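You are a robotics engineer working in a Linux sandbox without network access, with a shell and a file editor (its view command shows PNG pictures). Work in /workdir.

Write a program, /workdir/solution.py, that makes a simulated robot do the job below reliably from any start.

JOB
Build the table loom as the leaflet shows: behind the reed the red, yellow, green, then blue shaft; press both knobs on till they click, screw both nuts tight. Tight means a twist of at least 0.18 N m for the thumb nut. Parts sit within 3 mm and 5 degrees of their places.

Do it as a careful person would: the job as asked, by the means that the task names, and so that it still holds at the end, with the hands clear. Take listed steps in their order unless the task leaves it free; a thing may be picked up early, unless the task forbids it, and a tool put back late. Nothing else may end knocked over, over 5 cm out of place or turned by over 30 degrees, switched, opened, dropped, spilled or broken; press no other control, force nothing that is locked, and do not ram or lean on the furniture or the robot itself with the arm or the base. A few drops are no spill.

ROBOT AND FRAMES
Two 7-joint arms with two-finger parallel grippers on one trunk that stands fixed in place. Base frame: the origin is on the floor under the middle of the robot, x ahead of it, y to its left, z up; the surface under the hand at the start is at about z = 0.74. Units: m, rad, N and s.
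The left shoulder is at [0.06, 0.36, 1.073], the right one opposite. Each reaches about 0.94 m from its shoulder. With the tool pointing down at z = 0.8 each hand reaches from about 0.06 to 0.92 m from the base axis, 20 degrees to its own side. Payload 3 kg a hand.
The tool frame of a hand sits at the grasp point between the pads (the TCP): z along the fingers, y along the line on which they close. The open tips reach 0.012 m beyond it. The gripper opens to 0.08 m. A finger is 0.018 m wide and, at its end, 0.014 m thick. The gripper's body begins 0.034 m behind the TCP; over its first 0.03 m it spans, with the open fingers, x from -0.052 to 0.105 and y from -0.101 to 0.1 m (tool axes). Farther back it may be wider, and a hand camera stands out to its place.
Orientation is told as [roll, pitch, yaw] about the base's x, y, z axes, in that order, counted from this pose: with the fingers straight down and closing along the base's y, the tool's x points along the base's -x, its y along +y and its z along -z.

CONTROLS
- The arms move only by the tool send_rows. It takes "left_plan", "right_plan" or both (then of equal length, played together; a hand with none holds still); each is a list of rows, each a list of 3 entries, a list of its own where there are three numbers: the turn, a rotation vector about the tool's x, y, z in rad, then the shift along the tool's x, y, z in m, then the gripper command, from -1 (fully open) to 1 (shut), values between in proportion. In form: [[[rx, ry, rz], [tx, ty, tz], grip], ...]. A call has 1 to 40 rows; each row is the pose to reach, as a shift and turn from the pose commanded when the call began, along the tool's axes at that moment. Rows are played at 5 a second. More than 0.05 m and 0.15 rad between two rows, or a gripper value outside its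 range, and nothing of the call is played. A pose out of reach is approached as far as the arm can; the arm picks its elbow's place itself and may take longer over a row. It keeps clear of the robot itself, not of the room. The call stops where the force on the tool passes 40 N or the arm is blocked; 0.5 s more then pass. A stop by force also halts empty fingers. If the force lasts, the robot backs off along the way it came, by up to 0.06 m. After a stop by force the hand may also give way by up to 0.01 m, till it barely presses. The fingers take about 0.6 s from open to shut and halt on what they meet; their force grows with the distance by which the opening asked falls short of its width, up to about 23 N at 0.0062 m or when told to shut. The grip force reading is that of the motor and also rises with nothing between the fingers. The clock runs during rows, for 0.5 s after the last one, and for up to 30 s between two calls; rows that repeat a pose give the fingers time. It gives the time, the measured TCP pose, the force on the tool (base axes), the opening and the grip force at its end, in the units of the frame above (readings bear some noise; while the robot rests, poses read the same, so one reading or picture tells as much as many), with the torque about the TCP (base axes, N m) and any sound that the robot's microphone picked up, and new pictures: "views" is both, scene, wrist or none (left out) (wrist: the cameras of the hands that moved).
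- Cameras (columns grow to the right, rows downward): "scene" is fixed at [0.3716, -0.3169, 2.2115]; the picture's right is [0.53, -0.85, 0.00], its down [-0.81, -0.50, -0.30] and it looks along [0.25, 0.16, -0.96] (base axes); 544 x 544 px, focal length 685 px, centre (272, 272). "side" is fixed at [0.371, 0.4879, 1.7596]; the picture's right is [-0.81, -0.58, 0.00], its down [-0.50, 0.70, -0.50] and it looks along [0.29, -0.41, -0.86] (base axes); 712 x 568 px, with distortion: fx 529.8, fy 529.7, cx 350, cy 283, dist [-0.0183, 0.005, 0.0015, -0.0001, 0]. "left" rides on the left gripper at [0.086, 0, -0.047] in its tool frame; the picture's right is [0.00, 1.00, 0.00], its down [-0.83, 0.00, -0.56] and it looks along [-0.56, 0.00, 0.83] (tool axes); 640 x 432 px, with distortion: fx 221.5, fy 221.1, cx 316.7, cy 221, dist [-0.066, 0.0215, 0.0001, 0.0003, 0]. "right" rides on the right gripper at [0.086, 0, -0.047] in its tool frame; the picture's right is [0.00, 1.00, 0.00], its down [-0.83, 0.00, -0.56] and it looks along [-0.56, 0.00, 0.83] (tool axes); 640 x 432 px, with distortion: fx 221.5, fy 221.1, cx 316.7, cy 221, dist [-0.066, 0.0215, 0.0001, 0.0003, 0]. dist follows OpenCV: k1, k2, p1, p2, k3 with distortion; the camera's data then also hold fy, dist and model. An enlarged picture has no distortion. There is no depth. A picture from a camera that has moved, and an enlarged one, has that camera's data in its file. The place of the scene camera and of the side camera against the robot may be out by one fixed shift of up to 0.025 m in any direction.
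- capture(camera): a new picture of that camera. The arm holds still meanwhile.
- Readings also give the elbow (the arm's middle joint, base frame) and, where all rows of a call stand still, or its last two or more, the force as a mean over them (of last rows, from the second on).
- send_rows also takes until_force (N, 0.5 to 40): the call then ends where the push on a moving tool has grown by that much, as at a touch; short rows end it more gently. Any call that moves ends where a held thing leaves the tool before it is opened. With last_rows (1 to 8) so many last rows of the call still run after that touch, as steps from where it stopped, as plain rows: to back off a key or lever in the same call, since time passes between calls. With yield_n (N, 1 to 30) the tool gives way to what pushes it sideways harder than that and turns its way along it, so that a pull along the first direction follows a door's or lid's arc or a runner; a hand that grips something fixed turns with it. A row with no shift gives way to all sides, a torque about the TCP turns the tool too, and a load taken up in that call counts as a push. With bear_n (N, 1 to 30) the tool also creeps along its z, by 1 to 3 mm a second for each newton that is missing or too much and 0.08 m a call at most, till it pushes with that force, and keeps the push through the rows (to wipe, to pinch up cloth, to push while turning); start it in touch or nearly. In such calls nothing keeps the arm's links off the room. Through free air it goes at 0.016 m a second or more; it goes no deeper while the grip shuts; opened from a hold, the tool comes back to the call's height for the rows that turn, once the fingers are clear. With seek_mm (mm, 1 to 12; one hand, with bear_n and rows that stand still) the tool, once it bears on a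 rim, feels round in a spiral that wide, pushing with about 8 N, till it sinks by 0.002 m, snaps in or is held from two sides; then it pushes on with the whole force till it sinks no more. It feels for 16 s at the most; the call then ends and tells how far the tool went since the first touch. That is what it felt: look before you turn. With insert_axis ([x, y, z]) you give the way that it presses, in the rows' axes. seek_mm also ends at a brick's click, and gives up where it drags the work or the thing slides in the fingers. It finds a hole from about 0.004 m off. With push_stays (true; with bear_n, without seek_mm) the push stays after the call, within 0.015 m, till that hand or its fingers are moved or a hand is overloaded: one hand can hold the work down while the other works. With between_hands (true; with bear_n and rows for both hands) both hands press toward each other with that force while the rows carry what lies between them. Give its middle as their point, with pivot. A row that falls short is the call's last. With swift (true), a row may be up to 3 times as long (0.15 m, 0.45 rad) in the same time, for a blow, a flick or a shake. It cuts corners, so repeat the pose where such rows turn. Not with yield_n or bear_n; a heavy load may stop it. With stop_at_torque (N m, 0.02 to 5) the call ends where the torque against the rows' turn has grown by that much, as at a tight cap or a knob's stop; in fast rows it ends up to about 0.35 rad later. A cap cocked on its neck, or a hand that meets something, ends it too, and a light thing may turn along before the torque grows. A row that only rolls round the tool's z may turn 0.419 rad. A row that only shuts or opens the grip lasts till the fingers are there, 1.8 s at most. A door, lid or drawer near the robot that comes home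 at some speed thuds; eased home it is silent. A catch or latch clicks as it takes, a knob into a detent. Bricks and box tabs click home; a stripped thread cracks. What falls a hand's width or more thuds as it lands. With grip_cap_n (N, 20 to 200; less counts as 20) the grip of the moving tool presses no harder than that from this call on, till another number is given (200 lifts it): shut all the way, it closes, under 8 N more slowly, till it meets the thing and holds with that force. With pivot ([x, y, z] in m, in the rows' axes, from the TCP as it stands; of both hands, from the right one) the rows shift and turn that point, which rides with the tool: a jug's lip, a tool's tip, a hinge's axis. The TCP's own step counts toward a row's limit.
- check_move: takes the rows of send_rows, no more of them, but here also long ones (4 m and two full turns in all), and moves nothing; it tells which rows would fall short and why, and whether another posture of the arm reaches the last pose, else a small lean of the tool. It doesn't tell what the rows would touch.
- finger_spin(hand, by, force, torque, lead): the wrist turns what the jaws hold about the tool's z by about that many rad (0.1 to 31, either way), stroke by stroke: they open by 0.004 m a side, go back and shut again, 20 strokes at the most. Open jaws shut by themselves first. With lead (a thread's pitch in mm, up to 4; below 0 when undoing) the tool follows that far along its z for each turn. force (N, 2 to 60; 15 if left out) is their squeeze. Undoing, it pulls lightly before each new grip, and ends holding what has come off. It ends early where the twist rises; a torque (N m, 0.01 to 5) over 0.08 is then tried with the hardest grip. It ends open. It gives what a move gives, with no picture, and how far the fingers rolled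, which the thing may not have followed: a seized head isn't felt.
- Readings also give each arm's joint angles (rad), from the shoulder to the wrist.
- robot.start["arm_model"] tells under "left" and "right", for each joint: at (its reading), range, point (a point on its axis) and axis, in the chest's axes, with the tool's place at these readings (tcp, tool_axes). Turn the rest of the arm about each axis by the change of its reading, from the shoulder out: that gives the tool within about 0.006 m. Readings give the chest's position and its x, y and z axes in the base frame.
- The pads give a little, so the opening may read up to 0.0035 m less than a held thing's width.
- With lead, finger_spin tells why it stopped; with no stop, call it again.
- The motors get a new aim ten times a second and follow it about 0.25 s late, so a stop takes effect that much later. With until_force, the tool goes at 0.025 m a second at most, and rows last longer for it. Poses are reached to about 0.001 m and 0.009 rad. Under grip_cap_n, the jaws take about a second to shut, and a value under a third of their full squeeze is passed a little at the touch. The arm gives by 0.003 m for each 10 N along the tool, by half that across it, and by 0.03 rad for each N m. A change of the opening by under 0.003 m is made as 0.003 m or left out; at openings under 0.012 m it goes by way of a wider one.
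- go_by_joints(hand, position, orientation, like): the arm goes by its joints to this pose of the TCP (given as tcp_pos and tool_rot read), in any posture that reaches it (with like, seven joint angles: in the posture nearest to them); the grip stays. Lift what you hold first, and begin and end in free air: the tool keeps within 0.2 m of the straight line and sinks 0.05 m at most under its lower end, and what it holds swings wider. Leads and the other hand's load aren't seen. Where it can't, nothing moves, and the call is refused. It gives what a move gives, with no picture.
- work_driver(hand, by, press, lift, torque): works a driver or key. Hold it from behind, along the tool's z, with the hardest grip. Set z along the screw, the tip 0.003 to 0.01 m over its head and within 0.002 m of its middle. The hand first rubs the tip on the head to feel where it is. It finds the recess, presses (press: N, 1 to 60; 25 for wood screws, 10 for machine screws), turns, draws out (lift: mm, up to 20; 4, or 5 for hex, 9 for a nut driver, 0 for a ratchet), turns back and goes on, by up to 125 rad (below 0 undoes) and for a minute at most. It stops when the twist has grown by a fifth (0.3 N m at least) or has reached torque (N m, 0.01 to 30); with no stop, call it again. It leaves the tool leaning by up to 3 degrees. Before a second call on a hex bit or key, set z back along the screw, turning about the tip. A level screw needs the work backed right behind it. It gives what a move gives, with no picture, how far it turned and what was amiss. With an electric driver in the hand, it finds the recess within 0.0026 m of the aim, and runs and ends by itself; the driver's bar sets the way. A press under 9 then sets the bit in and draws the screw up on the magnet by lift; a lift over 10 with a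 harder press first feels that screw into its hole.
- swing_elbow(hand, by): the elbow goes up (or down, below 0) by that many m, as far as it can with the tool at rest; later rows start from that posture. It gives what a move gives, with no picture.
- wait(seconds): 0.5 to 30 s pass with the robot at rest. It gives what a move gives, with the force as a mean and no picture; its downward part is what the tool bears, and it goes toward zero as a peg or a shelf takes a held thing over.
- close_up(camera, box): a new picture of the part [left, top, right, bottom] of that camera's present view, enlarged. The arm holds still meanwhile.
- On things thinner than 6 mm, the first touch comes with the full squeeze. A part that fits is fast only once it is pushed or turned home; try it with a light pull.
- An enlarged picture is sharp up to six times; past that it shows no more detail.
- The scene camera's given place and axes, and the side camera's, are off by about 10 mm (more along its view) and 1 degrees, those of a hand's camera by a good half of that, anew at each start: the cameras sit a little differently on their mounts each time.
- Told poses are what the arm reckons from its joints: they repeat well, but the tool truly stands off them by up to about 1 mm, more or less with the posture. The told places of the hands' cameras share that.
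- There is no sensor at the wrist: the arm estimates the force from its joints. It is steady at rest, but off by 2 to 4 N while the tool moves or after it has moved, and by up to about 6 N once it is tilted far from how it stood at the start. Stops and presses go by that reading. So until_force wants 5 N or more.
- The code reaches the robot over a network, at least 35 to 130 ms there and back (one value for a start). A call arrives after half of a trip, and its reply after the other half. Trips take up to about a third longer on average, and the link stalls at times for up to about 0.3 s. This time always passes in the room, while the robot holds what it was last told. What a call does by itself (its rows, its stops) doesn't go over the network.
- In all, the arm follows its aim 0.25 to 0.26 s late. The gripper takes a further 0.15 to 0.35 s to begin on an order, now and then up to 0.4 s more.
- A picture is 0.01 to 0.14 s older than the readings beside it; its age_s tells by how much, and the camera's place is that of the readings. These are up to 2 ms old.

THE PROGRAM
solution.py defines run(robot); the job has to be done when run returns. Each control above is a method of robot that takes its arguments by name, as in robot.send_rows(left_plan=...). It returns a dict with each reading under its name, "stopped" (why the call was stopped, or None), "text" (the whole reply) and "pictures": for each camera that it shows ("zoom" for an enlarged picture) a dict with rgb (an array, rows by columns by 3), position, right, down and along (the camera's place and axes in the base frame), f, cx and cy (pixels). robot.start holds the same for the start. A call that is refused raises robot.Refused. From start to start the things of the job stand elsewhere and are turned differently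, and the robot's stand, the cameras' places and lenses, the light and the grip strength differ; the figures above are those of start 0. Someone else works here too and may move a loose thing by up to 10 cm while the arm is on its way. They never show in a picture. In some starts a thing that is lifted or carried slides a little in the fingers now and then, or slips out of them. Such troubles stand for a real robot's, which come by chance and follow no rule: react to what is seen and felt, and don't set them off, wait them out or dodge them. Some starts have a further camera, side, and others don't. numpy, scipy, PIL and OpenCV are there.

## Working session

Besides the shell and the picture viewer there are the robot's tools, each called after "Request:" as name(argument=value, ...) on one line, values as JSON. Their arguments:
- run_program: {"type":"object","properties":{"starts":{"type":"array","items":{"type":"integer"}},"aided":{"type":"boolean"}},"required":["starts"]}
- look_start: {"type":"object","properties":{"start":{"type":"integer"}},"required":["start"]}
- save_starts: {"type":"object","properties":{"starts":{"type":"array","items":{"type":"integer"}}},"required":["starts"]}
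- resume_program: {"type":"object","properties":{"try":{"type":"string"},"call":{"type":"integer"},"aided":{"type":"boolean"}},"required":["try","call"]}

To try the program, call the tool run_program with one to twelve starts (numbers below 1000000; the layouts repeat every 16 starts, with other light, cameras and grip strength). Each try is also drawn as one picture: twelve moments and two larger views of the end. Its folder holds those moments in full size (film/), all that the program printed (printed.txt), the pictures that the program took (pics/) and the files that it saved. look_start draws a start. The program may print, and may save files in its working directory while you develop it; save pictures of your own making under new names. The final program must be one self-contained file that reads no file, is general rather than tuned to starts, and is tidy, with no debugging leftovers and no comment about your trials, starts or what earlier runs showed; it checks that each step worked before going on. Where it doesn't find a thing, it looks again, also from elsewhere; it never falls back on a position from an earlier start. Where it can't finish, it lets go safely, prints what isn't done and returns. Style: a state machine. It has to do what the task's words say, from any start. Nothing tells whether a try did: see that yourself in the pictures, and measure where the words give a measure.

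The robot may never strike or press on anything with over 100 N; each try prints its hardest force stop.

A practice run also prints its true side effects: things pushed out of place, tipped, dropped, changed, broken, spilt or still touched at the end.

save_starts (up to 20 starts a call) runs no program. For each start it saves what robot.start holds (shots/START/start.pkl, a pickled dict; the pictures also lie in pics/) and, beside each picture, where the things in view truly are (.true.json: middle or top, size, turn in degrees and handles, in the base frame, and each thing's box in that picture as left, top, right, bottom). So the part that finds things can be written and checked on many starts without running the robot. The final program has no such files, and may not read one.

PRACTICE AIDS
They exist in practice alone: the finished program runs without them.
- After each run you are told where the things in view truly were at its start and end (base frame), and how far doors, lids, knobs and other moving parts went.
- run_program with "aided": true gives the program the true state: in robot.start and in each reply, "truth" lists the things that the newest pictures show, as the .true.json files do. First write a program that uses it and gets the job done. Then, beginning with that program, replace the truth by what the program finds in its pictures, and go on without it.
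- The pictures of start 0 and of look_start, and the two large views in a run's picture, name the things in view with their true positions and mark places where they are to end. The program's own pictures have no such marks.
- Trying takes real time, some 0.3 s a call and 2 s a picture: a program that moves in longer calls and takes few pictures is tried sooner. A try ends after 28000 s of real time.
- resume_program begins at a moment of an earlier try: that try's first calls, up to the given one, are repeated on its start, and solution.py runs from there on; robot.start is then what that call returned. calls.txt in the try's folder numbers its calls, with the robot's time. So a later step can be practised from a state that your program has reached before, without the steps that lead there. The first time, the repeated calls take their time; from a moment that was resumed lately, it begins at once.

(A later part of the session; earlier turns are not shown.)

```bash
cd /workdir && cat src/70_hands.py
```

```text
# ---------------------------------------------------------------- moving about and looking

CARRY_ROOM = 0.03
LOOKOUT = 1.04
SURE = 0.45
OUT_OF_REACH = "out of reach"


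def patch(y, half, xs=(0.45, 1.05)):
    """The corners of a strip across the table."""
    return [(x, y + side * half, TABLE_Z) for x in xs for side in (-1, 1)]


def outskirts(shape, pose):
    """The corners of a box that holds a placed solid with some room to spare."""
    return apply(pose, shape.corners + 0.012 * np.sign(shape.corners - shape.middle))


def end_of(shape, x):
    """The corners of a box that holds the piece of a solid near x."""
    return np.c_[np.clip(shape.corners[:, 0], x - 0.06, x + 0.06), shape.corners[:, 1:]]


class Hands:
    """Both arms at the bench: their ways through free air and what their cameras find."""

    def __init__(self, robot):
        self.robot = robot
        self.arms = [Arm(robot, name) for name in HANDS]
        self.arms[0].other, self.arms[1].other = self.arms[::-1]
        self.bench, self.lost = None, None

    def route(self, arm, goal, spare):
        """The lowest way up, across and down that keeps hand and load clear of the known things."""
        if not self.bench:
            return [goal]
        room, hand = self.bench.room(arm.load), hand_boxes(arm.width)

        def gap(tool):
            gaps = [room.gap(hand, tool), room.gap(*arm.limb(tool))]
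            if arm.load:
                gaps.append(room.gap(arm.load.shape.filled, tool @ arm.held))
            return min(gaps)

        start, best = arm.pose, (-np.inf, None)
        ends = gap(start), gap(goal)
        for level in min(start[2, 3], goal[2, 3]) + np.arange(0, 0.42, 0.03):
            tops = [arm.drawn_in(raised(end, max(0, level - end[2, 3])), spare) for end in (start, goal)]
            legs = ((start, tops[0], ends[0]), (*tops, CARRY_ROOM), (tops[1], goal, ends[1]))
            lack = min(gap(tool) - min(needed, CARRY_ROOM) for a, b, needed in legs
                       for tool in arm.between(a, b, step=0.02))
            if lack > best[0] + 0.001:
                best = lack, tops + [goal]
            if lack > -0.002:
                break
        return best[1]

    def reach(self, arm, goal, spare):
        """Tries to take a hand to a pose in free air. Returns what kept it from there, or None."""
        if apart(arm.pose, goal)[0] < 0.03 and apart(arm.pose, goal)[1] < 0.1:
            stopped = arm.go(goal, step=0.015)
        else:
            stopped = arm.go(*self.route(arm, goal, spare), step=0.035 if arm.load else 0.045)
        distance, angle = apart(arm.pose, goal)
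        return stopped or (OUT_OF_REACH if distance > 0.01 or angle > 0.08 else None)

    def cross(self, arm, goal):
        """Takes a hand to a pose; if the arm falls short, once more from a fresh posture."""
        arm.watching = False
        trouble = self.reach(arm, goal, 0)
        if trouble == OUT_OF_REACH:
            self.reach(arm, arm.home, 0.03)
            arm.unwind()
            trouble = self.reach(arm, goal, 0.03)
        if trouble:
            arm.shunned.append(goal)
            raise Setback(f"the {arm.name} hand did not get to its place: {trouble}")

    def send_home(self, arm):
        """Takes a hand out of the way, and its elbow back up if that has swung aside."""
        if apart(arm.pose, arm.home)[0] > 0.05:
            self.cross(arm, arm.home)
            if abs(arm.joints[2]) > 0.45:
                arm.unwind()

    def travel(self, arm, goal):
        self.send_home(arm.other)
        self.cross(arm, goal)

    def look_from(self, arm, tool, points):
        self.travel(arm, arm.drawn_in(tool, SPARE_REACH))
        return arm.look(points)

    def squeeze(self, arm, way):
        """Moves one hand by a short way and the other by as much against it. Returns the force between them."""
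        goals = {arm: shift(*way) @ arm.aim, arm.other: shift(*-way) @ arm.other.aim}
        plans = [hand.plan([goal] * 2) for hand, goal in goals.items()]
        reply = self.robot.send_rows(**plans[0], **plans[1])
        for hand, goal in goals.items():
            hand.read(reply)
            hand.aim = hand.pose if reply["stopped"] else goal
        return (arm.other.force - arm.force) @ unit(way) / 2

    def look_from_above(self, y, half=0.2):
        """A view straight down on a strip of the table, by the nearer hand."""
        return self.look_from(self.arms[int(y < 0)], tool_at((0.72, y, 1.16), np.pi, 28 * DEG), patch(y, half))

    def look_from_front(self, y, half=0.22):
        return self.look_from(self.arms[int(y < 0)], tool_at((0.6, y, 1.13)), patch(y, half))

    def look_over(self, part):
        """Views of the loom and of one part in it, from above and from two sides."""
        base, (x, y, _) = self.bench.base, part.pose[:3, 3]
        arm, views = self.arms[int(y < base.pose[1, 3] + 0.05)], []
        loom = apply(base.pose @ shift(z=0.08), 1.1 * base.shape.corners)
        for ahead, yaw in ((-0.02, 0), (0.02, np.pi)):
            views += [self.look_from(arm, tool_at((x + ahead, y, 1.03), yaw * -arm.sign), loom)]
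            views += [] if part is base else self.study(arm, part.shape, part.pose)
        return views

    def look_around(self, point, half=0.17):
        """Views of what lies about a point, from three sides."""
        arm = max(self.arms, key=lambda arm: arm.slack(tool_at((*point[:2], LOOKOUT))))
        wound, yaw = arm.winding(tool_at((*point[:2], LOOKOUT)))
        views = []
        for third in (-1, 0, 1):
            tool = tool_at((*point[:2], LOOKOUT), yaw - wound + third * 115 * DEG) @ shift(0.05)
            views.append(self.look_from(arm, tool, around(point, half) * (1 - UP) + TABLE_Z * UP))
        return views

    def find_table(self, aside):
        """Looks over the table with both cameras. Returns its bounds and about where the base lies."""
        views = []
        for arm in self.arms:
            y = 0.25 * arm.sign + aside
            self.cross(arm, tool_at((0.6, y, 1.13)))
            wide = arm.look(patch(y, 0.7))
            arm.white = wide.white = table_white(wide)
            views += [wide, arm.look(patch(y, 0.22))]
        bounds = table_bounds(views)
        return bounds, rough_place(views, KINDS["base"], bounds)

    def calibrate(self, arm, base):
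        """Learns how a camera sits on its hand by looking at the base from four sides. Returns the base's pose."""
        shape, s, views = SHAPES["base"], arm.sign, []
        corners = apply(base @ shift(z=0.02), shape.corners * 1.08)
        for x, y, z, yaw, tilt in ((-0.14, -0.03, 1.0, 60, 0), (-0.1, 0, 1.0, 0, 0), (-0.1, 0.04, 1.0, -90, 0),
                                   (-0.09, 0.02, 1.02, -175, 22)):
            tool = tool_at((base[0, 3] + x, base[1, 3] + y * s, z), yaw * s * DEG, tilt * DEG)
            views.append(self.look_from(arm, tool, corners))
        for _ in range(2):
            fits = [(np.eye(4), base @ turn(z=flip)) for flip in (0, np.pi)]
            for _ in range(3):
                fits = [calibrate(views, shape, *fit[:2]) for fit in fits]
            mount, pose, merit = max(fits, key=lambda fit: fit[2])
            note("calibrate", str([round(fit[2], 2) for fit in fits]), mount, pose)
            if merit > 0.72:
                arm.mount = mount
                return pose
            base = rough_place(views, KINDS["base"], base[:2, 3] + [[-0.12], [0.12]])
            if base is None:
                break
        raise Setback(f"the {arm.name} camera does not make out the base")

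    def sweep(self, bounds, aside=0.0):
        """Views of the whole table from above and from the front."""
        right, left = bounds[:, 1] + (0.26, -0.16)
        ys = np.linspace(left, right, 5) + aside
        views = []
        for strip in (ys[ys >= 0], ys[ys < 0][::-1]):
            views += [self.look_from_above(y) for y in strip[::-1]]
            views += [self.look_from_front(y) for y in strip[::2]]
        return views

    def spot(self, views, name, bounds=None):
        """Enters in the bench those parts of a kind that it lacks and that the views show."""
        bench, kind = self.bench, KINDS[name]
        if len(bench.named(name)) < kind.count:
            for merit, pose in candidates(views, kind, bench.bounds if bounds is None else bounds, bench.solids()):
                fixed = [solid for solid in bench.solids() if solid[0] is not STANDS.get(kind.form)]
                clear = Room(fixed).gap(kind.shape.filled, pose) > -0.006
                if merit > SURE and clear and len(bench.named(name)) < kind.count:
                    bench.add(name, pose)
        return len(bench.named(name)) == kind.count

    def find_base(self, views):
        """Looks for the base, with what is fitted in it, about where it was. Tells whether it is found."""
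        bench, base = self.bench, self.bench.base
        wide = base.pose[:2, 3] + np.array([[-1], [1]]) * (0.12 + base.kind.margin)
        room = np.ones(plan_view(views[0], views[0].tone, wide, 0)[1].shape, bool)
        guesses = [base.pose] + [pose for view in views for _, pose in propose(view, base.kind, wide, room, 2)]
        fits = []
        for guess in guesses:
            guess = guess @ turn(z=np.pi * (guess[:3, 0] @ base.pose[:3, 0] < 0))
            fits.append(settle(views, bench.whole(), guess, standing(base.shape, 0.008), bench.unfitted()))
        pose, merit = max(fits, key=lambda fit: fit[1])
        note("found base", merit, inverse(base.pose) @ pose, views, [(base.shape, pose)])
        if merit > SURE:
            bench.move_base(pose)
        return merit > SURE

    def find_part(self, part, aside):
        """Looks for a part about where it was, then all over the table. Tells whether it is found."""
        bench, point = self.bench, apply(part.pose, part.shape.middle) + (0, aside, 0)
        pose, merit = trace(self.look_around(point), bench, part, 0.25)
        if merit < SURE:
            pose, merit = trace(self.sweep(bench.bounds, aside), bench, part, 2.0)
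        if merit > SURE:
            part.pose = pose
        return merit > SURE

    def study(self, arm, shape, pose):
        """Views of a solid: the whole of it and, where it is long, each end enlarged."""
        ends = shape.bounds[:, 0] if shape.bounds[1, 0] > 0.05 else []
        return [arm.look(outskirts(shape, pose))] + [arm.look(apply(pose, end_of(shape, end))) for end in ends]

    def post_watcher(self, arm, goal, tools):
        """Brings the idle hand to where it sees the other one's load go to a goal, if there is such a place."""
        watcher = arm.other
        tool = None if watcher.watching else lookout(watcher, self.bench, arm.load, goal, tools)
        if tool is not None:
            self.cross(watcher, tool)
            watcher.watching = True

    def watch(self, watcher, part):
        """The view of a hand that watches a part, set right by what it shows of the loom. A list of one or none."""
        if not watcher.watching:
            return []
        bench, base = self.bench, self.bench.base
        view = watcher.look(np.vstack([outskirts(thing.shape, thing.pose) for thing in (part, base)]))
        spread = np.array([0.003, 0.003, 0.003, 0.004, 0.004, 0.006])
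        pose, merit = settle([view], bench.whole(), base.pose, spread, bench.solids(*bench.frame(), watcher.other.load))
        note("watch", merit, inverse(base.pose) @ pose)
        view.pose = base.pose @ inverse(pose) @ view.pose
        return [view] * (merit > SURE)

    def feel(self, arm, hanging=False):
        """Measures how the load sits between the fingers. Returns how well it is seen.

        A thin plate that hangs free may also lean towards one finger. How far a long part has slid along its
        length shows only to a watching hand.
        """
        part, pivot, merit = arm.load, inverse(arm.held)[:3, 3], -1
        views = [arm.look(outskirts(part.shape, arm.pose @ arm.held))]
        part.pose = pose = arm.pose @ arm.held
        watched, swinging = self.watch(arm.other, part), hanging and part.grasp.thin
        if swinging:
            near = np.sign((inverse(arm.held) @ arm.lens)[0, 3]) * part.shape.bounds[1, 0]
            views.append(arm.look(apply(pose, end_of(part.shape, near)[::2])))
        views += watched
        for view in views:
            view.load = []
        sliding, tipping, turning = part.kind.round or watched, part.name != "nut", not part.kind.round
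        spreads = [(play if sliding else 0.0005, 0.0003, play, 0.002, 10 * play * tipping, 0.003 * turning)
                   for play in (0.0005, 0.003, 0.009)]
        if swinging:
            spreads.insert(1, (0.001, 0.0003, 0.003, 0.06, 0.01, 0.003))
        for spread in spreads:
            fit = settle(views, part.shape, pose, np.array(spread), self.bench.solids(part), pivot)
            if fit[1] > merit + 0.05:
                pose, merit = fit
            if merit > 0.9:
                break
        note("held", merit, inverse(part.pose) @ pose, views, [(part.shape, pose)])
        if merit > SURE:
            part.pose, arm.held = pose, inverse(arm.pose) @ pose
        return merit

    def gauge(self, views, seat):
        """Measures where the base and the hosts of a seat stand."""
        bench, base = self.bench, self.bench.base
        loads = [arm.load for arm in self.arms]
        spread = np.array([0.004, 0.004, 0.001, 0.003, 0.003, 0.02])
        pose, merit = settle(views, bench.whole(), base.pose, spread, bench.solids(*bench.frame(), *loads))
        note("base", merit, inverse(base.pose) @ pose)
        if merit < SURE:
            self.lost = base
            raise Setback("the loom is not where it was")
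        bench.move_base(pose)
        for host in bench.hosts(seat):
            spread = np.array([0.0025 if host.kind.form == "roller" else 0.0005, 0.0005, 0.0003, 0.012, 0.002, 0.004])
            pose, seen = settle(views, host.shape, base.pose @ host.place, spread, bench.solids(host, *loads))
            note("host", seen, inverse(base.pose @ host.place) @ pose)
            host.pose = pose if seen > SURE else host.pose

    def examine(self, views, part):
        """Measures a fitted part. Returns its pose, if it is seen, and whether that is in its place."""
        bench, best = self.bench, (None, SURE)
        goal = bench.actual(part.seat, part.place)
        for play in (0.001, 0.003, 0.008):
            spread = np.array([play, 0.001, play, 0.012, 0.02, 0.006])
            if part.kind.round:
                spread = np.array([0.001, 0.001, play, 0.003, 0.003, 0])
            fit = settle(views, part.shape, goal, spread, bench.solids(part))
            best = fit if fit[1] > best[1] + 0.1 else best
        pose = best[0]
        note("examine", part.seat.name, best[1], None if pose is None else inverse(goal) @ pose, views, [(part.shape, goal if pose is None else pose)])
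        if pose is None:
            return None, False
        middle = part.shape.middle
        off = apply(inverse(goal) @ pose, middle) - middle
        return pose, np.abs(off[1:]).max() < 0.003 and apart(goal, pose)[1] < 3 * DEG
```

```bash
cd /workdir && cat src/50_bench.py src/25_parts.py src/10_geom.py
```

```text
# ---------------------------------------------------------------- the loom and the bench

FRAME = ("side", "beam", "post", "top")


class Seat:
    """A place in the loom, in mm in the base's frame, for a kind of part.

    depth is the way from the first possible touch to the place; hosts name the seats that carry it.
    """

    def __init__(self, name, kind, at, depth, hosts=(), yaw=0, pitch=0, drop=0):
        self.name, self.kind, self.hosts = name, kind, hosts
        self.pose = upright(*np.array(at) * MM, yaw * DEG) @ turn(y=pitch * DEG)
        self.depth, self.drop = depth * MM, drop * MM
        self.part = None


def leaflet():
    """The steps of the leaflet in their order; the seats within one step may be filled in any order."""
    ends = (("left", -1), ("right", 1))
    sides, posts = ("left side", "right side"), ("left post", "right post")
    rollers = (("cloth", -92), ("warp", 92))
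    return [
        [Seat(end + " side", "side", (113 * s, 0, 10), 16, yaw=90) for end, s in ends],
        [Seat(use + " roller", use + " roller", (0, y, 79), 36, sides) for use, y in rollers],
        [Seat(use + " knob", "knob", (123, y, 79), 19, (use + " roller",), pitch=90) for use, y in rollers],
        [Seat(end + " beam", "beam", (0, y, 94), 10, sides) for end, y in (("front", -132), ("back", 132))],
        [Seat(end + " post", "post", (87 * s, 14, 10), 16, yaw=90 * s) for end, s in ends],
        *[[Seat(paint + " shaft", paint + " shaft", (0, 24 * k - 22, 62), 114, posts)] for k, paint in enumerate(SHAFT_ORDER)],
        [Seat("castle top", "castle top", (0, 14, 176), 28, posts)],
        [Seat(end + " nut", "nut", (91 * s, 14, 192), 12, (end + " post",), drop=6) for end, s in ends],
        [Seat("reed", "reed", (0, -58, 10), 16, drop=10.5)],
        [Seat("reed cap", "reed cap", (0, -58, 135), 10, ("reed",))],
    ]


class Part:
    """One part of the loom, loose or in its seat."""

    def __init__(self, name, pose):
        self.name, self.kind, self.pose = name, KINDS[name], pose
        self.shape = self.kind.shape
        self.seat, self.place = None, None

    @property
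    def grasp(self):
        form = self.kind.form
        return SIDEWAYS[form] if form in SIDEWAYS and abs(self.pose[2, 1]) > 0.7 else GRASPS[form]


class Bench:
    """What is known of the table and of the things on it."""

    def __init__(self, bounds, base):
        self.bounds = bounds
        (front, right), (_, left) = bounds / MM
        self.table = Shape([block((front - 8, 2000), (right, left), (TABLE_Z / MM - 100, TABLE_Z / MM))]), np.eye(4)
        self.base = Part("base", base)
        self.base.place = np.eye(4)
        self.parts, self.stands = [self.base], []
        self.free = np.zeros([len(np.arange(low, high, GRAIN)) for low, high in bounds.T], bool)

    def named(self, name):
        return [part for part in self.parts if part.name == name]

    def hosts(self, seat):
        return [part for part in self.parts if part.seat and part.seat.name in seat.hosts]

    def actual(self, seat, place):
        """Where a place in the base's frame is to be found, as the hosts of its seat stand."""
        moved = [inverse(self.base.pose) @ host.pose @ inverse(host.place) for host in self.hosts(seat)]
        if len(moved) == 2:
            mouth = apply(place, seat.depth * UP)
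            touch = np.array([(host.place[0, 3], *mouth[1:]) for host in self.hosts(seat)])
            off = np.array([apply(change, point) for change, point in zip(moved, touch)]) - touch
            yaw = (off[1, 1] - off[0, 1]) / (touch[1, 0] - touch[0, 0])
            moved = [shift(*mouth + off.mean(0)) @ turn(z=yaw) @ shift(*-mouth)]
        return self.base.pose @ (moved or [np.eye(4)])[0] @ place

    def frame(self):
        """The base with the fitted parts that have next to no play in it."""
        return [self.base] + [part for part in self.parts if part.seat and part.kind.form in FRAME]

    def whole(self):
        return Group([(part.shape, part.place) for part in self.frame()])

    def unfitted(self):
        return self.solids(self.base, *(part for part in self.parts if part.seat))

    def loose(self, name):
        return [part for part in self.named(name) if not part.seat]

    def lacking(self):
        return [name for name, kind in KINDS.items() if len(self.named(name)) < kind.count]

    def solids(self, *but):
        return [(part.shape, part.pose) for part in self.parts if part not in but] + self.stands

    def room(self, *but):
        return Room(self.solids(*but) + [self.table])

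    def add(self, name, pose):
        part = Part(name, pose)
        self.parts.append(part)
        stand = STANDS.get(part.kind.form)
        if stand and all(apart(pose, known)[0] > 0.02 for _, known in self.stands):
            self.stands.append((stand, pose))
        return part

    def workplace(self):
        """Where the base has yet to go: square at the table's front, beside the stands. None once it is there."""
        yaw = np.sign(yaw_of(self.base.pose)) * np.pi / 2
        beside = max(apply(pose, shape.corners)[:, 1].max() for shape, pose in self.stands)
        goal = upright(self.bounds[0, 0] + 0.095, beside + 0.19, TABLE_Z, yaw)
        distance, angle = apart(self.base.pose, goal)
        return None if any(part.seat for part in self.parts) or (distance < 0.018 and angle < 3 * DEG) else goal

    def foreseen(self, steps, part):
        """The bench as it will be when the turn of a part has come, and the seats that are open to it."""
        later, goal = copy.copy(self), self.workplace()
        later.parts = [known if known is part else copy.copy(known) for known in self.parts]
        later.base = later.parts[0]
        later.base.pose = self.base.pose if goal is None else goal
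        for step in steps:
            seats = [seat for seat in step if seat.kind == part.name]
            if seats:
                return later, seats
            for seat in step:
                for other in later.loose(seat.kind)[:1]:
                    other.pose, other.seat = later.base.pose @ seat.pose, seat

    def move_base(self, pose):
        """The base is found at pose, and with it all that is fitted."""
        change = pose @ inverse(self.base.pose)
        for part in self.parts:
            if part.seat or part is self.base:
                part.pose = change @ part.pose

    def cells(self, solids, margin=0.0):
        """The cells of the table's map that lie under solids, or under the hull of each group of them."""
        covered = np.zeros(self.free.shape, np.uint8)
        for group in solids:
            hull = cv2.convexHull(np.vstack([footprint(shape, pose, self.bounds[0]) for shape, pose in group]))
            cv2.fillConvexPoly(covered, hull, 1)
            cv2.polylines(covered, [hull], True, 1, 1 + 2 * int(margin / GRAIN))
        return covered > 0


# ---------------------------------------------------------------- the parts of the loom
# Each part has its origin under its middle, its length along x and its thickness along y.
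# The base has x to the weaver's right and y to the back.

def pair(make):
    return [make(-1), make(1)]


def about(middle, width):
    return middle - width / 2, middle + width / 2


SHAPES = {
    "base": Shape(
        [block(270, 324, (0, 26))],
        pair(lambda s: block(about(113 * s, 16.8), 300.8, (10, 26)))
        + pair(lambda s: block(about(87 * s, 22.8), about(14, 106.8), (10, 26)))
        + [block(170.8, about(-58, 8.8), (10, 26))],
        patches=[block(90.4, about(-143, 26.4), (26, 26))]),
    "side": Shape(
        [block(300, 16, (0, 100))],
        pair(lambda s: block(about(92 * s, 11.2), 16, (64, 100)))
        + pair(lambda s: block(about(132 * s, 17), 16, (90, 100)))),
    "beam": Shape([block(268, 16, (0, 26))], pair(lambda s: block(about(113 * s, 17), 16, (0, 6)))),
    "post": Shape(
        [block(106, 22, (0, 166))],
        [block(about(x, 7), (3.5, 11), (52, 166)) for x in (-36, -12, 12, 36)],
        [rod(2, (166, 194), 6, (0, -4, 0))]),
    "top": Shape([block(212, 44, (0, 16))], holes=pair(lambda s: rod(2, (0, 16), 7, (91 * s, 0, 0)))),
    "cap": Shape([block(190, 22, (0, 24))], [block(170.8, 8.8, (0, 10))]),
    "shaft": Shape([block(166, 6, (0, 105))], [block(141, 6, (11, 90))]),
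    "reed": Shape([block(170, 8, (0, 135))], [block(147.5, 8, (70, 119))]),
    "roller": Shape(rods=[rod(0, (-123, 141.5), 10), rod(0, (-103, 103), 26), rod(0, (-70, 70), 31)]),
    "knob": Shape(rods=[rod(2, (0, 8), 21.5), rod(2, (8.3, 20), 33), rod(2, (20, 22.2), 28)], plain=True),
    "nut": Shape(rods=[rod(2, (0, 6.6), 13.6), rod(2, (6.6, 14.5), 24.5), rod(2, (14.5, 16), 23.3)],
                 holes=[rod(2, (0, 16), 6.45)]),
}
# The fixed stand under a part as it is delivered, and the coloured piece of a part.
RACK = Shape([block(186, 50, (-5, 15))], [block(171, 9, (0, 15))])
CRADLE = Shape(pair(lambda s: block(about(112.5 * s, 12), 74, (-21, 7)))
               + pair(lambda s: block(213, about(37 * s, 16), (-21, -13))))
STANDS = {"shaft": RACK, "reed": RACK, "roller": CRADLE}
STUB = Shape(rods=[rod(2, (-2, 18.5), 10)])
MARKS = {"shaft": Shape([block(166, 6, (90, 105))], plain=True),
         "roller": Shape(rods=[rod(0, (-70, 70), 31)], plain=True)}


import copy
import itertools

import cv2
import numpy as np
from scipy.spatial.transform import Rotation

MM = 0.001
DEG = np.pi / 180
UP = np.array([0.0, 0.0, 1.0])
HANDS = ("left", "right")


def first(option):
    return option[0]


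# ---------------------------------------------------------------- rigid motions

def shift(x=0.0, y=0.0, z=0.0):
    pose = np.eye(4)
    pose[:3, 3] = x, y, z
    return pose


def turn(x=0.0, y=0.0, z=0.0):
    pose = np.eye(4)
    pose[:3, :3] = cv2.Rodrigues(np.array([x, y, z], float))[0]
    return pose


def twist(six):
    """The pose that shifts by the first three numbers and turns by the last three."""
    pose = turn(*six[3:])
    pose[:3, 3] = six[:3]
    return pose


def untwist(pose):
    return np.r_[pose[:3, 3], Rotation.from_matrix(pose[:3, :3]).as_rotvec()]


def inverse(pose):
    return np.linalg.inv(pose)


def apply(pose, points):
    return points @ pose[:3, :3].T + pose[:3, 3]


def upright(x, y, z, yaw):
    return shift(x, y, z) @ turn(z=yaw)


def yaw_of(pose):
    return np.arctan2(pose[1, 0], pose[0, 0])


def tilt_of(pose):
    return np.arccos(np.clip(pose[2, 2], -1, 1))


def wrap(angle, period=2 * np.pi):
    return (angle + period / 2) % period - period / 2


def unit(vectors):
    return vectors / (np.linalg.norm(vectors, axis=-1, keepdims=True) + 1e-12)


def apart(a, b):
    """Distance and angle between two poses."""
    six = untwist(inverse(a) @ b)
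    return np.linalg.norm(six[:3]), np.linalg.norm(six[3:])


def around(point, half):
    """The corners of a cube about a point."""
    return np.array(list(itertools.product((-half, half), repeat=3))) + point


def blend(a, b, share):
    pose = a @ turn(*untwist(inverse(a) @ b)[3:] * share)
    pose[:3, 3] = a[:3, 3] + (b[:3, 3] - a[:3, 3]) * share
    return pose
```

```bash
cd /workdir && cat dev/d3.py; echo ------; cat dev/x_lay.py; echo ------; cat dev/x_drag.py; echo -----; cat dev/wrap.py; echo ----; cat tools/off.py; echo ----; cat dev/p2.py
```

```text
import sys,os;sys.path.insert(0,'/workdir/tools')
from off import *
CASES='046_start1013:789 046_start1012:1264 046_start1011:498 041:04 041:08 041:11 041:16 041:07 041:00 041:02 041:03 041:05 041:12 041:13 041:14 041:18 043_start1006:307 043_start1006:833 044_start1009:176 044_start1009:1855 044_start1009:2245 045_start1010:573 046_start1010:828 046_start1011:065 046_start1012:371'.split()
def case(f):
    name,idx,last,views,bench,T=loads(open(glob.glob('/workdir/runs/'+f.split(':')[0]+'*/drop_%s.pkl'%f.split(':')[1])[0],'rb').read(),None)
    for v in views:
        if not hasattr(v,'own') or not isinstance(v.own,list): v.own=[]
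        v.load=[]
    bench.table=(Shape([bench.table[0].bounds]),np.eye(4))
    part=bench.parts[idx];part.pose=last
    if T:
        for x in (T['things'] if isinstance(T,dict) else T):
            if name.split()[-1] in x['name'] and (name.split()[0] in x['name'] or 'shaft' not in name): print('   truth',x['name'],x['centre'],x['yaw'],x['tilt'])
    return part,views,bench
def told(shape,p): return '%s yaw %4.0f up %s'%(' '.join('%.3f'%x for x in apply(p,shape.middle)),yaw_of(p)/DEG,' '.join('%5.2f'%x for x in p[2,:3]))
import off;off.print=print
if __name__=='__main__':
  a=sys.argv[1:]
  for f in CASES[int(a[0])::2] if a in(['0'],['1']) else a:
    print(f);part,views,bench=case(f);t=time.time()
    p,m=trace(views,bench,part,0.25)
    print('  ',part.name,'%.0fs'%(time.time()-t),'%.2f'%m,told(part.shape,p))
    os.chdir('/workdir/tmp');overlay(views,[(part.shape,p)],'t_'+f.replace(':','_'))
------
def told(part): 
    p=part.pose;return '%s yaw %4.0f up %s'%(' '.join('%.3f'%x for x in apply(p,part.shape.middle)),yaw_of(p)/DEG,' '.join('%5.2f'%x for x in p[2,:3]))
def lay(self,part,goal):
    """takes a part and lets it go at goal (a rolled pose)"""
    bench=self.bench
    tk=worked_out(holds(self.arms,part),taker(bench,part,part.pose))
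    opts=[(c+strain(arm,bench.room(part),[goal@s@grip],.05),arm,grip,t,goal@s) for c,arm,grip,t in tk[:60] for s in part.grasp.spins]
    c,arm,grip,taking,goal=min(opts,key=first);print('LAY',part.name,arm.name,c)
    self.move=Move(c,arm,part,grip,taking,goal)
    Builder.__dict__['sight'](self);Builder.__dict__['take'](self)
    arm.go(raised(arm.pose,.025),step=.008)
    self.travel(arm,goal@grip)
    part.pose=arm.pose@arm.held
    self.let_go(arm,.075);self.move=None
------
def told(part): 
    p=part.pose;return '%s yaw %4.0f up %s'%(' '.join('%.3f'%x for x in apply(p,part.shape.middle)),yaw_of(p)/DEG,' '.join('%5.2f'%x for x in p[2,:3]))
def lay(self,part,goal):
    """takes a part and lets it go at goal (a rolled pose)"""
    bench=self.bench
    tk=worked_out(holds(self.arms,part),taker(bench,part,part.pose))
    opts=[(c+strain(arm,bench.room(part),[goal@s@grip],.05),arm,grip,t,goal@s) for c,arm,grip,t in tk[:60] for s in part.grasp.spins]
    c,arm,grip,taking,goal=min(opts,key=first);print('LAY',part.name,arm.name,c)
    self.move=Move(c,arm,part,grip,taking,goal)
    Builder.__dict__['sight'](self);Builder.__dict__['take'](self)
    arm.go(raised(arm.pose,.025),step=.008)
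    self.travel(arm,goal@grip)
    part.pose=arm.pose@arm.held
    self.let_go(arm,.075);self.move=None
def _choose(self):
    bench=self.bench;arm=self.arms[1]
    front=min((p for p in bench.parts if p.kind.form=='shaft'),key=lambda p:p.pose[0,3]);yc=front.pose[1,3]
    def find(part,views):
        part.pose,m=trace(views,bench,part,.25);print('FOUND %.2f'%m,told(part));note('found',views,[(part.shape,part.pose)])
    def drag(part,dx,dy,dyaw,force,tilt=0,rows=14):
        top=apply(part.pose,part.shape.middle)+part.shape.bounds[1,1]*UP
        yaw=min((yaw_of(part.pose)+s*np.pi/2 for s in(-1,1)),key=lambda a:abs(arm.winding(tool_at(top,a+dyaw*DEG/2))[0]))
        tools=[tool_at(top+(dx*s,dy*s,.012),yaw+dyaw*DEG*s,tilt*DEG) for s in np.linspace(0,1,rows+1)]
        arm.opening=.065
        self.travel(arm,raised(tools[0],.03));st=arm.close_in(raised(tools[0],-.012),6)
        dz=arm.point[2]-tools[0][2,3];print('touch',st,'dz %.1f'%(dz*1e3),arm.force)
        t0=arm.pose;arm.aim=arm.pose
        st=arm.play([raised(t,dz) for t in tools[:1]*2+tools[1:]+tools[-1:]*2],bear_n=force)
        print('DRAG',part.name,dx,dy,dyaw,'N',force,'tilt',tilt,st,'force',arm.force,'tq',arm.torque,'end',six(inverse(raised(tools[-1],dz))@arm.pose))
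        part.pose=want=tools[-1]@inverse(tools[0])@part.pose
        arm.go(raised(arm.pose,.04),step=.02);arm.go(arm.drawn_in(raised(arm.pose,.14)@shift(.04)))
        find(part,[arm.look(around(apply(want,part.shape.middle),.12)*(1-UP)+TABLE_Z*UP)])
        print('SLIP mm',(apply(part.pose,part.shape.middle)-apply(want,part.shape.middle))*1e3,'yaw %.0f'%(wrap(yaw_of(part.pose)-yaw_of(want),np.pi)/DEG))
    for part in (front,):
        lay(self,part,upright(.56,yc-.28,TABLE_Z+.008,-90*DEG)@turn(x=-25*DEG))
        find(part,self.look_around(part.pose[:3,3]))
        for a in [(0,-.04,0,8),(0,0,40,8),(0,0,-40,16),(0,.04,40,8),(0,-.04,-40,8),(.03,0,0,8,30),(-.03,0,0,8,30),(0,.03,0,8,30)]:
            try: drag(part,*a)
            except (Setback,P.Refused) as e: print('setback',e)
    raise Stop
Builder.choose=_choose
-----
import pickle,base64,io,sys,time,traceback,types
from PIL import Image
np.set_printoptions(precision=1,suppress=True,linewidth=200)
class Proxy:
    def __init__(s,robot): s.r=robot;s.calls=0;s.start=robot.start;s.Refused=robot.Refused;s.t=0;s.last=None
    def __getattr__(s,n):
        f=getattr(s.r,n)
        def g(**k):
            s.calls+=1;r=f(**k);s.t=r.get('t',s.t);s.last=r
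            if n!='check_move':
                odd=[l for l in r['text'].split(chr(10)) if l and not l.startswith(('t:','left','right','chest','zoom','stopped'))]
                odd=[l for l in odd if not l.startswith(('fingers rolled','strokes','stops so far'))]
                if r.get('stopped') and 'as much as was asked' not in r['stopped']: odd.append(r['stopped'])
                if odd and n!='close_up': print('   TEXT',n,odd)
            return r
        return g
class Pk(pickle.Pickler):
    def persistent_id(s,o):
        if isinstance(o,Proxy): return 'robot'
        if isinstance(o,type) and o.__name__ in globals() and globals()[o.__name__] is o and o.__module__==Builder.__module__: return 'c:'+o.__name__
        if isinstance(o,Kind): return 'k:'+[n for n in KINDS if KINDS[n] is o][0]
        if isinstance(o,Shape):
            for d in ('SHAPES','STANDS'):
                for n,v in globals()[d].items():
                    if v is o: return 's:%s:%s'%(d,n)
class Un(pickle.Unpickler):
    def persistent_load(s,p):
        if p=='robot': return s.robot
        p=p.split(':')
        return globals()[p[1]] if p[0]=='c' else KINDS[p[1]] if p[0]=='k' else globals()[p[1]][p[2]]
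def dumps(o):
    import zlib;b=io.BytesIO();Pk(b).dump(o);return zlib.compress(b.getvalue())
def loads(b,robot):
    import zlib;u=Un(io.BytesIO(zlib.decompress(b)));u.robot=robot;return u.load()
def six(p): return untwist(p)*1e3
def overlay(views,solids,name):
    tiles=[]
    for v in views:
        img=np.ascontiguousarray(v.rgb.astype(np.uint8))
        for k,(shape,pose) in enumerate(solids):
            if v.load and v.load[0][0] is shape and apart(v.load[0][1],pose)[0]<.005: v=copy.copy(v);v.load=[]
            S=Sight(v,shape,pose,0.002,solids[:k]+solids[k+1:]);L=inverse(v.pose)@pose
            if not S.count: continue
            S.choose(L,0.0003)
            for p,o in zip(v.pixel(apply(L,S.points)),S.agreement(L)): cv2.circle(img,tuple(int(round(a*16)) for a in p),10,(0,255,0) if o else (255,0,0),-1,shift=4)
        tiles.append(cv2.resize(img,(640,432)) if img.shape[:2]!=(432,640) else img)
    while len(tiles)>3 and len(tiles)%3: tiles.append(tiles[0]*0)
    Image.fromarray(np.vstack([np.hstack(tiles[k:k+3]) for k in range(0,len(tiles),3)])).save('ov_%s.jpg'%name,quality=90)
def note(tag,*a):
    a=list(a);out=[]
    if len(a)>=2 and isinstance(a[-2],list) and a[-2] and isinstance(a[-2][0],View):
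        overlay(a[-2],a[-1],'%03d_%s'%(P.calls,tag));a=a[:-2]
    for x in a:
        if isinstance(x,np.ndarray) and x.shape==(4,4): x=six(x)
        out.append('%.2f'%x if isinstance(x,float) else str(x))
    print('  ',tag,*out)
class Stop(BaseException): pass
_print=print
def print(*a,**k):
    with open('log.txt','a') as f: _print(*a,file=f)
    if not CONF.get('quiet') or not str(a[0]).startswith(('  ','[')): _print(*a)
def run(robot):
    global P
    P=Proxy(robot);T0=time.time();n=0;state='survey'
    if CONF['blob']:
        b,state,n,P.calls=loads(base64.b64decode(CONF['blob']),P);state=CONF['state'] or state
        fresh={s.name:s for step in leaflet() for s in step}
        for step in b.steps:
            for s in step:
                for k,v in fresh[s.name].__dict__.items():
                    if k!='part' and (k in('pose','depth','drop') or not hasattr(s,k)): setattr(s,k,v)
    else: b=Builder(P)
    seen={};count=[n];stop=(CONF['stop'] or '').split(':')
    def hook(name):
        f=getattr(Builder,name)
        def g(self):
            seen[name]=seen.get(name,0)+1;count[0]+=1
            open('ck_%03d_%s_call%d.pkl'%(count[0],name,P.calls),'wb').write(dumps((self,name,count[0]-1,P.calls)))
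            if name==stop[0] and seen[name]>=int((stop+['1'])[1]): print('STOP at',count[0],name,'call',P.calls);raise Stop
            m=self.move
            print('[%d] %s c%d t%.0f'%(count[0],name,P.calls,P.t),(m.seat.name if m.seat else 'park '+m.part.name)+' '+m.arm.name[0] if m and name=='sight' else '')
            return f(self)
        setattr(Builder,name,g)
    for name in 'survey search choose push sight take draw carry park aim insert screw tighten brace align press release check recheck inspect recover give_up'.split():
        if not hasattr(Builder,name): setattr(Builder,name,lambda s:'done')
        hook(name)
    try: b.run(state)
    except Stop: pass
    open('log_end.txt','w').write('real %.0f cpu %.0f'%(time.time()-T0,time.process_time()))
----
"""from off import *: the program's names plus wrap helpers, offline"""
import sys;sys.path.insert(0,'/workdir/tools')
from dv import source,montage,survey,truth,SETS
CONF=dict(blob=None,stop=None,state=None)
exec(source()+open('/workdir/dev/wrap.py').read())
import glob
def ck(run,n): return loads(open(glob.glob(f'/workdir/runs/{run}*/ck_{n:03d}_*')[0],'rb').read(),None)[0]
import builtins
print=builtins.print
----
"""offline full plan over layouts: p2.py [jolt] idx..."""
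import sys;sys.path.insert(0,'tools')
from dv import *
exec(source(60))
import time
class R: start=pickle.load(open('shots/0/start.pkl','rb'))
arms=[Arm(R,h) for h in HANDS]
def bench_of(s):
    tb,found=pickle.load(open(f'tmp/found{s}.pkl','rb'));b=Bench(tb,found[0][2])
    for n,m,p in found[1:]: b.add(n,p)
    b.free[:]=True
    return b
def desc(m):
    g=m.grip;t=np.arctan2(g[2,0],-g[2,2])/DEG
    return '%s%.1f(t%.0f o%.0f h%.0f%s)'%(m.arm.name[0].upper(),m.cost,t,g[0,3]*1e3,g[2,3]*1e3,' l%.0f'%(m.lean/DEG) if m.lean else '')
for k in sys.argv[1:]:
    s=SETS[int(k)];t0=time.time();b=bench_of(s);steps=leaflet();line=[]
    for n in range(45):
        op=[[x for x in st if not x.part] for st in steps if not all(x.part for x in st)]
        if not op: break
        t=time.time()
        m=clearing_move(arms,b,op) or drawing_move(arms,b) or fitting_move(arms,b,op[0])
        t=time.time()-t;tt=' %.0fs'%t if t>5 else ''
        if not m: line.append('FAIL '+op[0][0].name);break
        m.part.pose=m.goal
        if m.seat:
            m.part.seat,m.seat.part,m.part.place=m.seat,m.part,m.place
            if m.cost>3 or tt: line.append(m.seat.name.replace(' shaft','').replace(' roller','R').replace(' ','')[:9]+':'+desc(m)+tt)
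        else: line.append(('PARK' if m.part is not b.base else '')+m.part.name.split()[-1]+':'+desc(m)+('@%.2f,%.2f'%tuple(m.goal[:2,3]))+tt)
    print(k,'%.0fs n%d'%(time.time()-t0,n),' '.join(line),flush=True)
```

```bash
cd /workdir && cat src/40_arm.py
```

```text
# ---------------------------------------------------------------- the arms

FINGERS_DOWN = np.diag([-1.0, 1.0, -1.0, 1.0])
FULL_OPEN = 0.08
SHUT = 0.0
WRIST_BACK, WRIST_ASIDE, WRIST_REACH, WRIST_FOLDED = 0.207, 0.088, 0.715, 0.225
UPPER_ARM, FOREARM = 0.327, 0.393
FINGER = [(18, 13.5, (-6, 12)), (19, 17, (-11, -6)), (20, 21, (-18, -11)), (22, 26, (-34, -18))]
HAND_BODY = [
    block(40, 202, (-107, -34)), block((-52, 0), 36, (-85, -45)), block((72, 112), 30, (-86, -49)),
    block((0, 90), 20, (-110, -70)), block(96, 96, (-170, -107)), block(130, 130, (-270, -150))]


class Setback(Exception):
    """A step did not work out; the state machine may try it again."""


def finger_boxes(opening):
    gap = opening / 2 / MM
    return [block(wide, (s * gap, s * (gap + thick)), span) for s in (-1, 1) for wide, thick, span in FINGER]


def hand_boxes(opening):
    return np.array(finger_boxes(opening) + HAND_BODY)


def tool_at(point, yaw=0.0, tilt=0.0):
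    """Fingers down, turned by yaw; a positive tilt leans them towards the camera's side."""
    return upright(*point, yaw) @ FINGERS_DOWN @ turn(y=tilt)


class Arm:
    """One arm with its gripper and camera."""

    def __init__(self, robot, name):
        self.robot, self.name = robot, name
        self.sign = 1 if name == "left" else -1
        start = robot.start
        self.shoulder = np.array(start["chest position"]) + start["arm_model"][name]["point"][1]
        self.told = ""
        self.read(start)
        self.aim = self.pose
        self.opening = FULL_OPEN
        picture = start["pictures"][name]
        self.frame = np.array(picture["rgb"].shape[1::-1], float)
        self.optics = picture["f"], np.array([picture["cx"], picture["cy"]]), picture.get("dist", (0, 0))
        self.lens = inverse(self.pose) @ View(picture).told
        self.mount, self.white = np.eye(4), np.zeros(3)
        self.home = tool_at((0.36, 0.5 * self.sign, 1.1))
        self.load, self.held, self.other = None, None, None
        self.shunned, self.watching = [], False

    def read(self, reply):
        name = self.name
        self.pose = shift(*reply[name + "_tcp_pos"])
        self.pose[:3, :3] = Rotation.from_euler("xyz", reply[name + "_tool_rot"]).as_matrix()
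        self.pose = self.pose @ FINGERS_DOWN
        self.force = np.array(reply[name + "_ft_force"])
        self.torque = np.array(reply[name + "_wrist_torque"])
        self.width, self.joints = reply[name + "_gripper_width"], reply[name + "_joint angles"]
        self.told += reply["text"]
        return reply

    @property
    def point(self):
        return self.pose[:3, 3]

    @property
    def bereft(self):
        """Whether the fingers have lost their load."""
        return bool(self.load) and self.width < 0.5 * self.load.grasp.width

    def slack(self, pose):
        """How far a tool pose lies inside the arm's reach."""
        span = pose[:3, 3] - WRIST_BACK * pose[:3, 2] - self.shoulder
        along = span @ pose[:3, 2]
        return WRIST_REACH - np.hypot(np.sqrt(span @ span - along ** 2) - WRIST_ASIDE, along)

    def limb(self, pose):
        """Boxes round the wrist and the forearm, with the elbow up, and the pose of their frame."""
        x, y, _ = apply(inverse(pose), self.shoulder)
        frame = pose @ turn(z=np.arctan2(y, x))
        wrist = np.array([WRIST_ASIDE, 0, -WRIST_BACK])
        span = self.shoulder - apply(frame, wrist)
        length, ahead = np.linalg.norm(span), unit(span)
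        along = min(FOREARM, (length ** 2 + FOREARM ** 2 - UPPER_ARM ** 2) / (2 * length))
        to_elbow = along * ahead + np.sqrt(FOREARM ** 2 - along ** 2) * unit(UP - ahead * ahead[2])
        middles = wrist + np.outer([0, 0.25, 0.5], to_elbow @ frame[:3, :3])
        return middles[:, None] + block(100, 150, 100), frame

    def bulk(self, pose):
        """The hand at a pose, with wrist and forearm, as placed solids."""
        boxes, frame = self.limb(pose)
        return [(Solid(hand_boxes(self.width)), pose), (Solid(boxes), frame)]

    def drawn_in(self, pose, spare=0.0):
        """The first pose, on the way from this one to the shoulder, that is in reach with so much to spare."""
        inward = unit((self.shoulder - pose[:3, 3]) * (1 - UP))
        for _ in range(8):
            pose = shift(*inward * max(0.0, spare - self.slack(pose))) @ pose
        return pose

    def winding(self, pose):
        """How far the last joint stands from the middle of its range, and the yaw unwound to suit."""
        span = pose[:3, 3] - WRIST_BACK * pose[:3, 2] - self.shoulder
        middle = np.arctan2(span[1], span[0]) - self.sign * 45 * DEG
        wound = wrap(np.arctan2(-pose[0, 1] - pose[1, 0], pose[1, 1] - pose[0, 0]) - middle)
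        return wound, middle + wound

    def between(self, a, b, step=0.04, swing=0.13):
        """Poses on the straight way from a to b, which yaw the way round that the wrist allows."""
        yaws = [self.winding(pose)[1] for pose in (a, b)]
        if apart(a, b)[1] < 30 * DEG:
            yaws[1] = yaws[0] + wrap(yaws[1] - yaws[0])
        leans = [turn(z=-yaw) @ pose for yaw, pose in zip(yaws, (a, b))]
        angle = np.hypot(yaws[1] - yaws[0], apart(*leans)[1])
        count = max(1, int(np.ceil(max(apart(a, b)[0] / step, angle / swing))))
        poses = []
        for share in np.arange(1, count + 1) / count:
            pose = turn(z=yaws[0] + share * (yaws[1] - yaws[0])) @ blend(*leans, share)
            pose[:3, 3] = a[:3, 3] + share * (b[:3, 3] - a[:3, 3])
            poses.append(pose)
        return poses

    def through(self, start, goals, **pace):
        return [pose for a, b in zip([start] + list(goals), goals) for pose in self.between(a, b, **pace)]

    def plan(self, poses):
        steps = [untwist(inverse(self.aim) @ pose) for pose in poses]
        grip = float(np.clip(1 - 2 * self.opening / FULL_OPEN, -1, 1))
        return {self.name + "_plan": [[s[3:].tolist(), s[:3].tolist(), grip] for s in steps]}

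    def play(self, poses, **options):
        """Sends poses as rows, counted from the last aim. Returns why the arm stopped, or None."""
        while poses:
            count = 1
            while count < min(40, len(poses)) and apart(self.aim, poses[count])[1] < 2.7:
                count += 1
            reply = self.read(self.robot.send_rows(**self.plan(poses[:count]), **options))
            self.other.read(reply)
            self.aim, poses = self.pose if reply["stopped"] else poses[count - 1], poses[count:]
            if self.bereft:
                raise Setback(f"the {self.load.name} has slipped out of the fingers")
            if "limit" in (reply["stopped"] or ""):
                raise Setback(f"the {self.name} hand has run into something")
            if reply["stopped"]:
                return reply["stopped"]
        return None

    def go(self, *goals, step=0.04, **options):
        """Moves through free air, taking out the error that the last move left."""
        self.aim, goal = self.pose, goals[-1]
        way = [self.drawn_in(pose) for pose in self.through(self.pose, goals, step=step)[:-1]]
        stopped = self.play(self.through(self.pose, way + [goal, goal], step=0.049, swing=0.145), **options)
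        if not stopped and 0.002 < apart(self.pose, goal)[0] < 0.03:
            self.aim = self.pose
            stopped = self.play(self.through(self.pose, [goal, goal]), **options)
        return stopped

    def centre(self, point, goal):
        """Shifts the tool until a point that rides with it lies on the z axis of goal, as nearly as the arm steps."""
        for _ in range(4):
            off = apply(inverse(goal) @ self.pose, point)[:2]
            if np.abs(off).max() < 0.0005:
                return
            self.play([shift(*goal[:3, :2] @ (-off * (np.abs(off) > 0.0003))) @ self.aim])

    def close_in(self, goal, force=10):
        """Goes the last way to a pose slowly. Returns why it stopped short, or None."""
        return self.play(self.between(self.aim, goal, step=0.005) + [goal], until_force=force)

    def jaws(self, opening, **options):
        self.opening = opening
        self.play([self.aim] * 2, **options)

    def spin(self, angle, pitch, torque):
        """Turns what lies between the fingers. Returns how far they rolled and whether the twist stopped them."""
        reply = self.read(self.robot.finger_spin(hand=self.name, by=angle, lead=pitch / MM, torque=torque))
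        self.aim, self.opening = self.pose, self.width
        return reply["fingers rolled"], "twist" in (reply["stopped"] or "")

    def unwind(self):
        """Goes home by the joints, into the posture that the arm had at the start."""
        angles = Rotation.from_matrix((self.home @ FINGERS_DOWN)[:3, :3]).as_euler("xyz")
        self.read(self.robot.go_by_joints(hand=self.name, position=self.home[:3, 3].tolist(), orientation=angles.tolist(),
                                          like=self.robot.start[self.name + "_joint angles"]))
        self.aim = self.pose

    def look(self, points, most=5.0):
        """An enlarged picture that holds the points as far as the camera sees them."""
        focal, centre, bend = self.optics
        seen = apply(inverse(self.pose @ self.lens @ self.mount), np.asarray(points))
        rays = np.clip(seen[:, :2] / np.maximum(seen[:, 2:], 0.01), -1.6, 1.6)
        square = np.sum(rays ** 2, 1, keepdims=True)
        pixels = rays * (1 + bend[0] * square + bend[1] * square ** 2) * focal + centre
        low, high = np.clip([pixels.min(0) - 8, pixels.max(0) + 8], 0, self.frame)
        half = self.frame / 2 * np.clip(np.max((high - low) / self.frame), 1 / most, 1)
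        middle = np.clip((low + high) / 2, half, self.frame - half)
        reply = self.robot.close_up(camera=self.name, box=np.r_[middle - half, middle + half].tolist())
        view = View(reply["pictures"]["zoom"], self.mount)
        self.pose, view.white = view.told @ inverse(self.lens), self.white
        view.own = [(Solid(finger_boxes(self.width) + HAND_BODY[:1]), self.pose)] + self.other.bulk(self.other.pose)
        view.load = [(arm.load.shape, arm.pose @ arm.held) for arm in (self, self.other) if arm.load]
        return view
```

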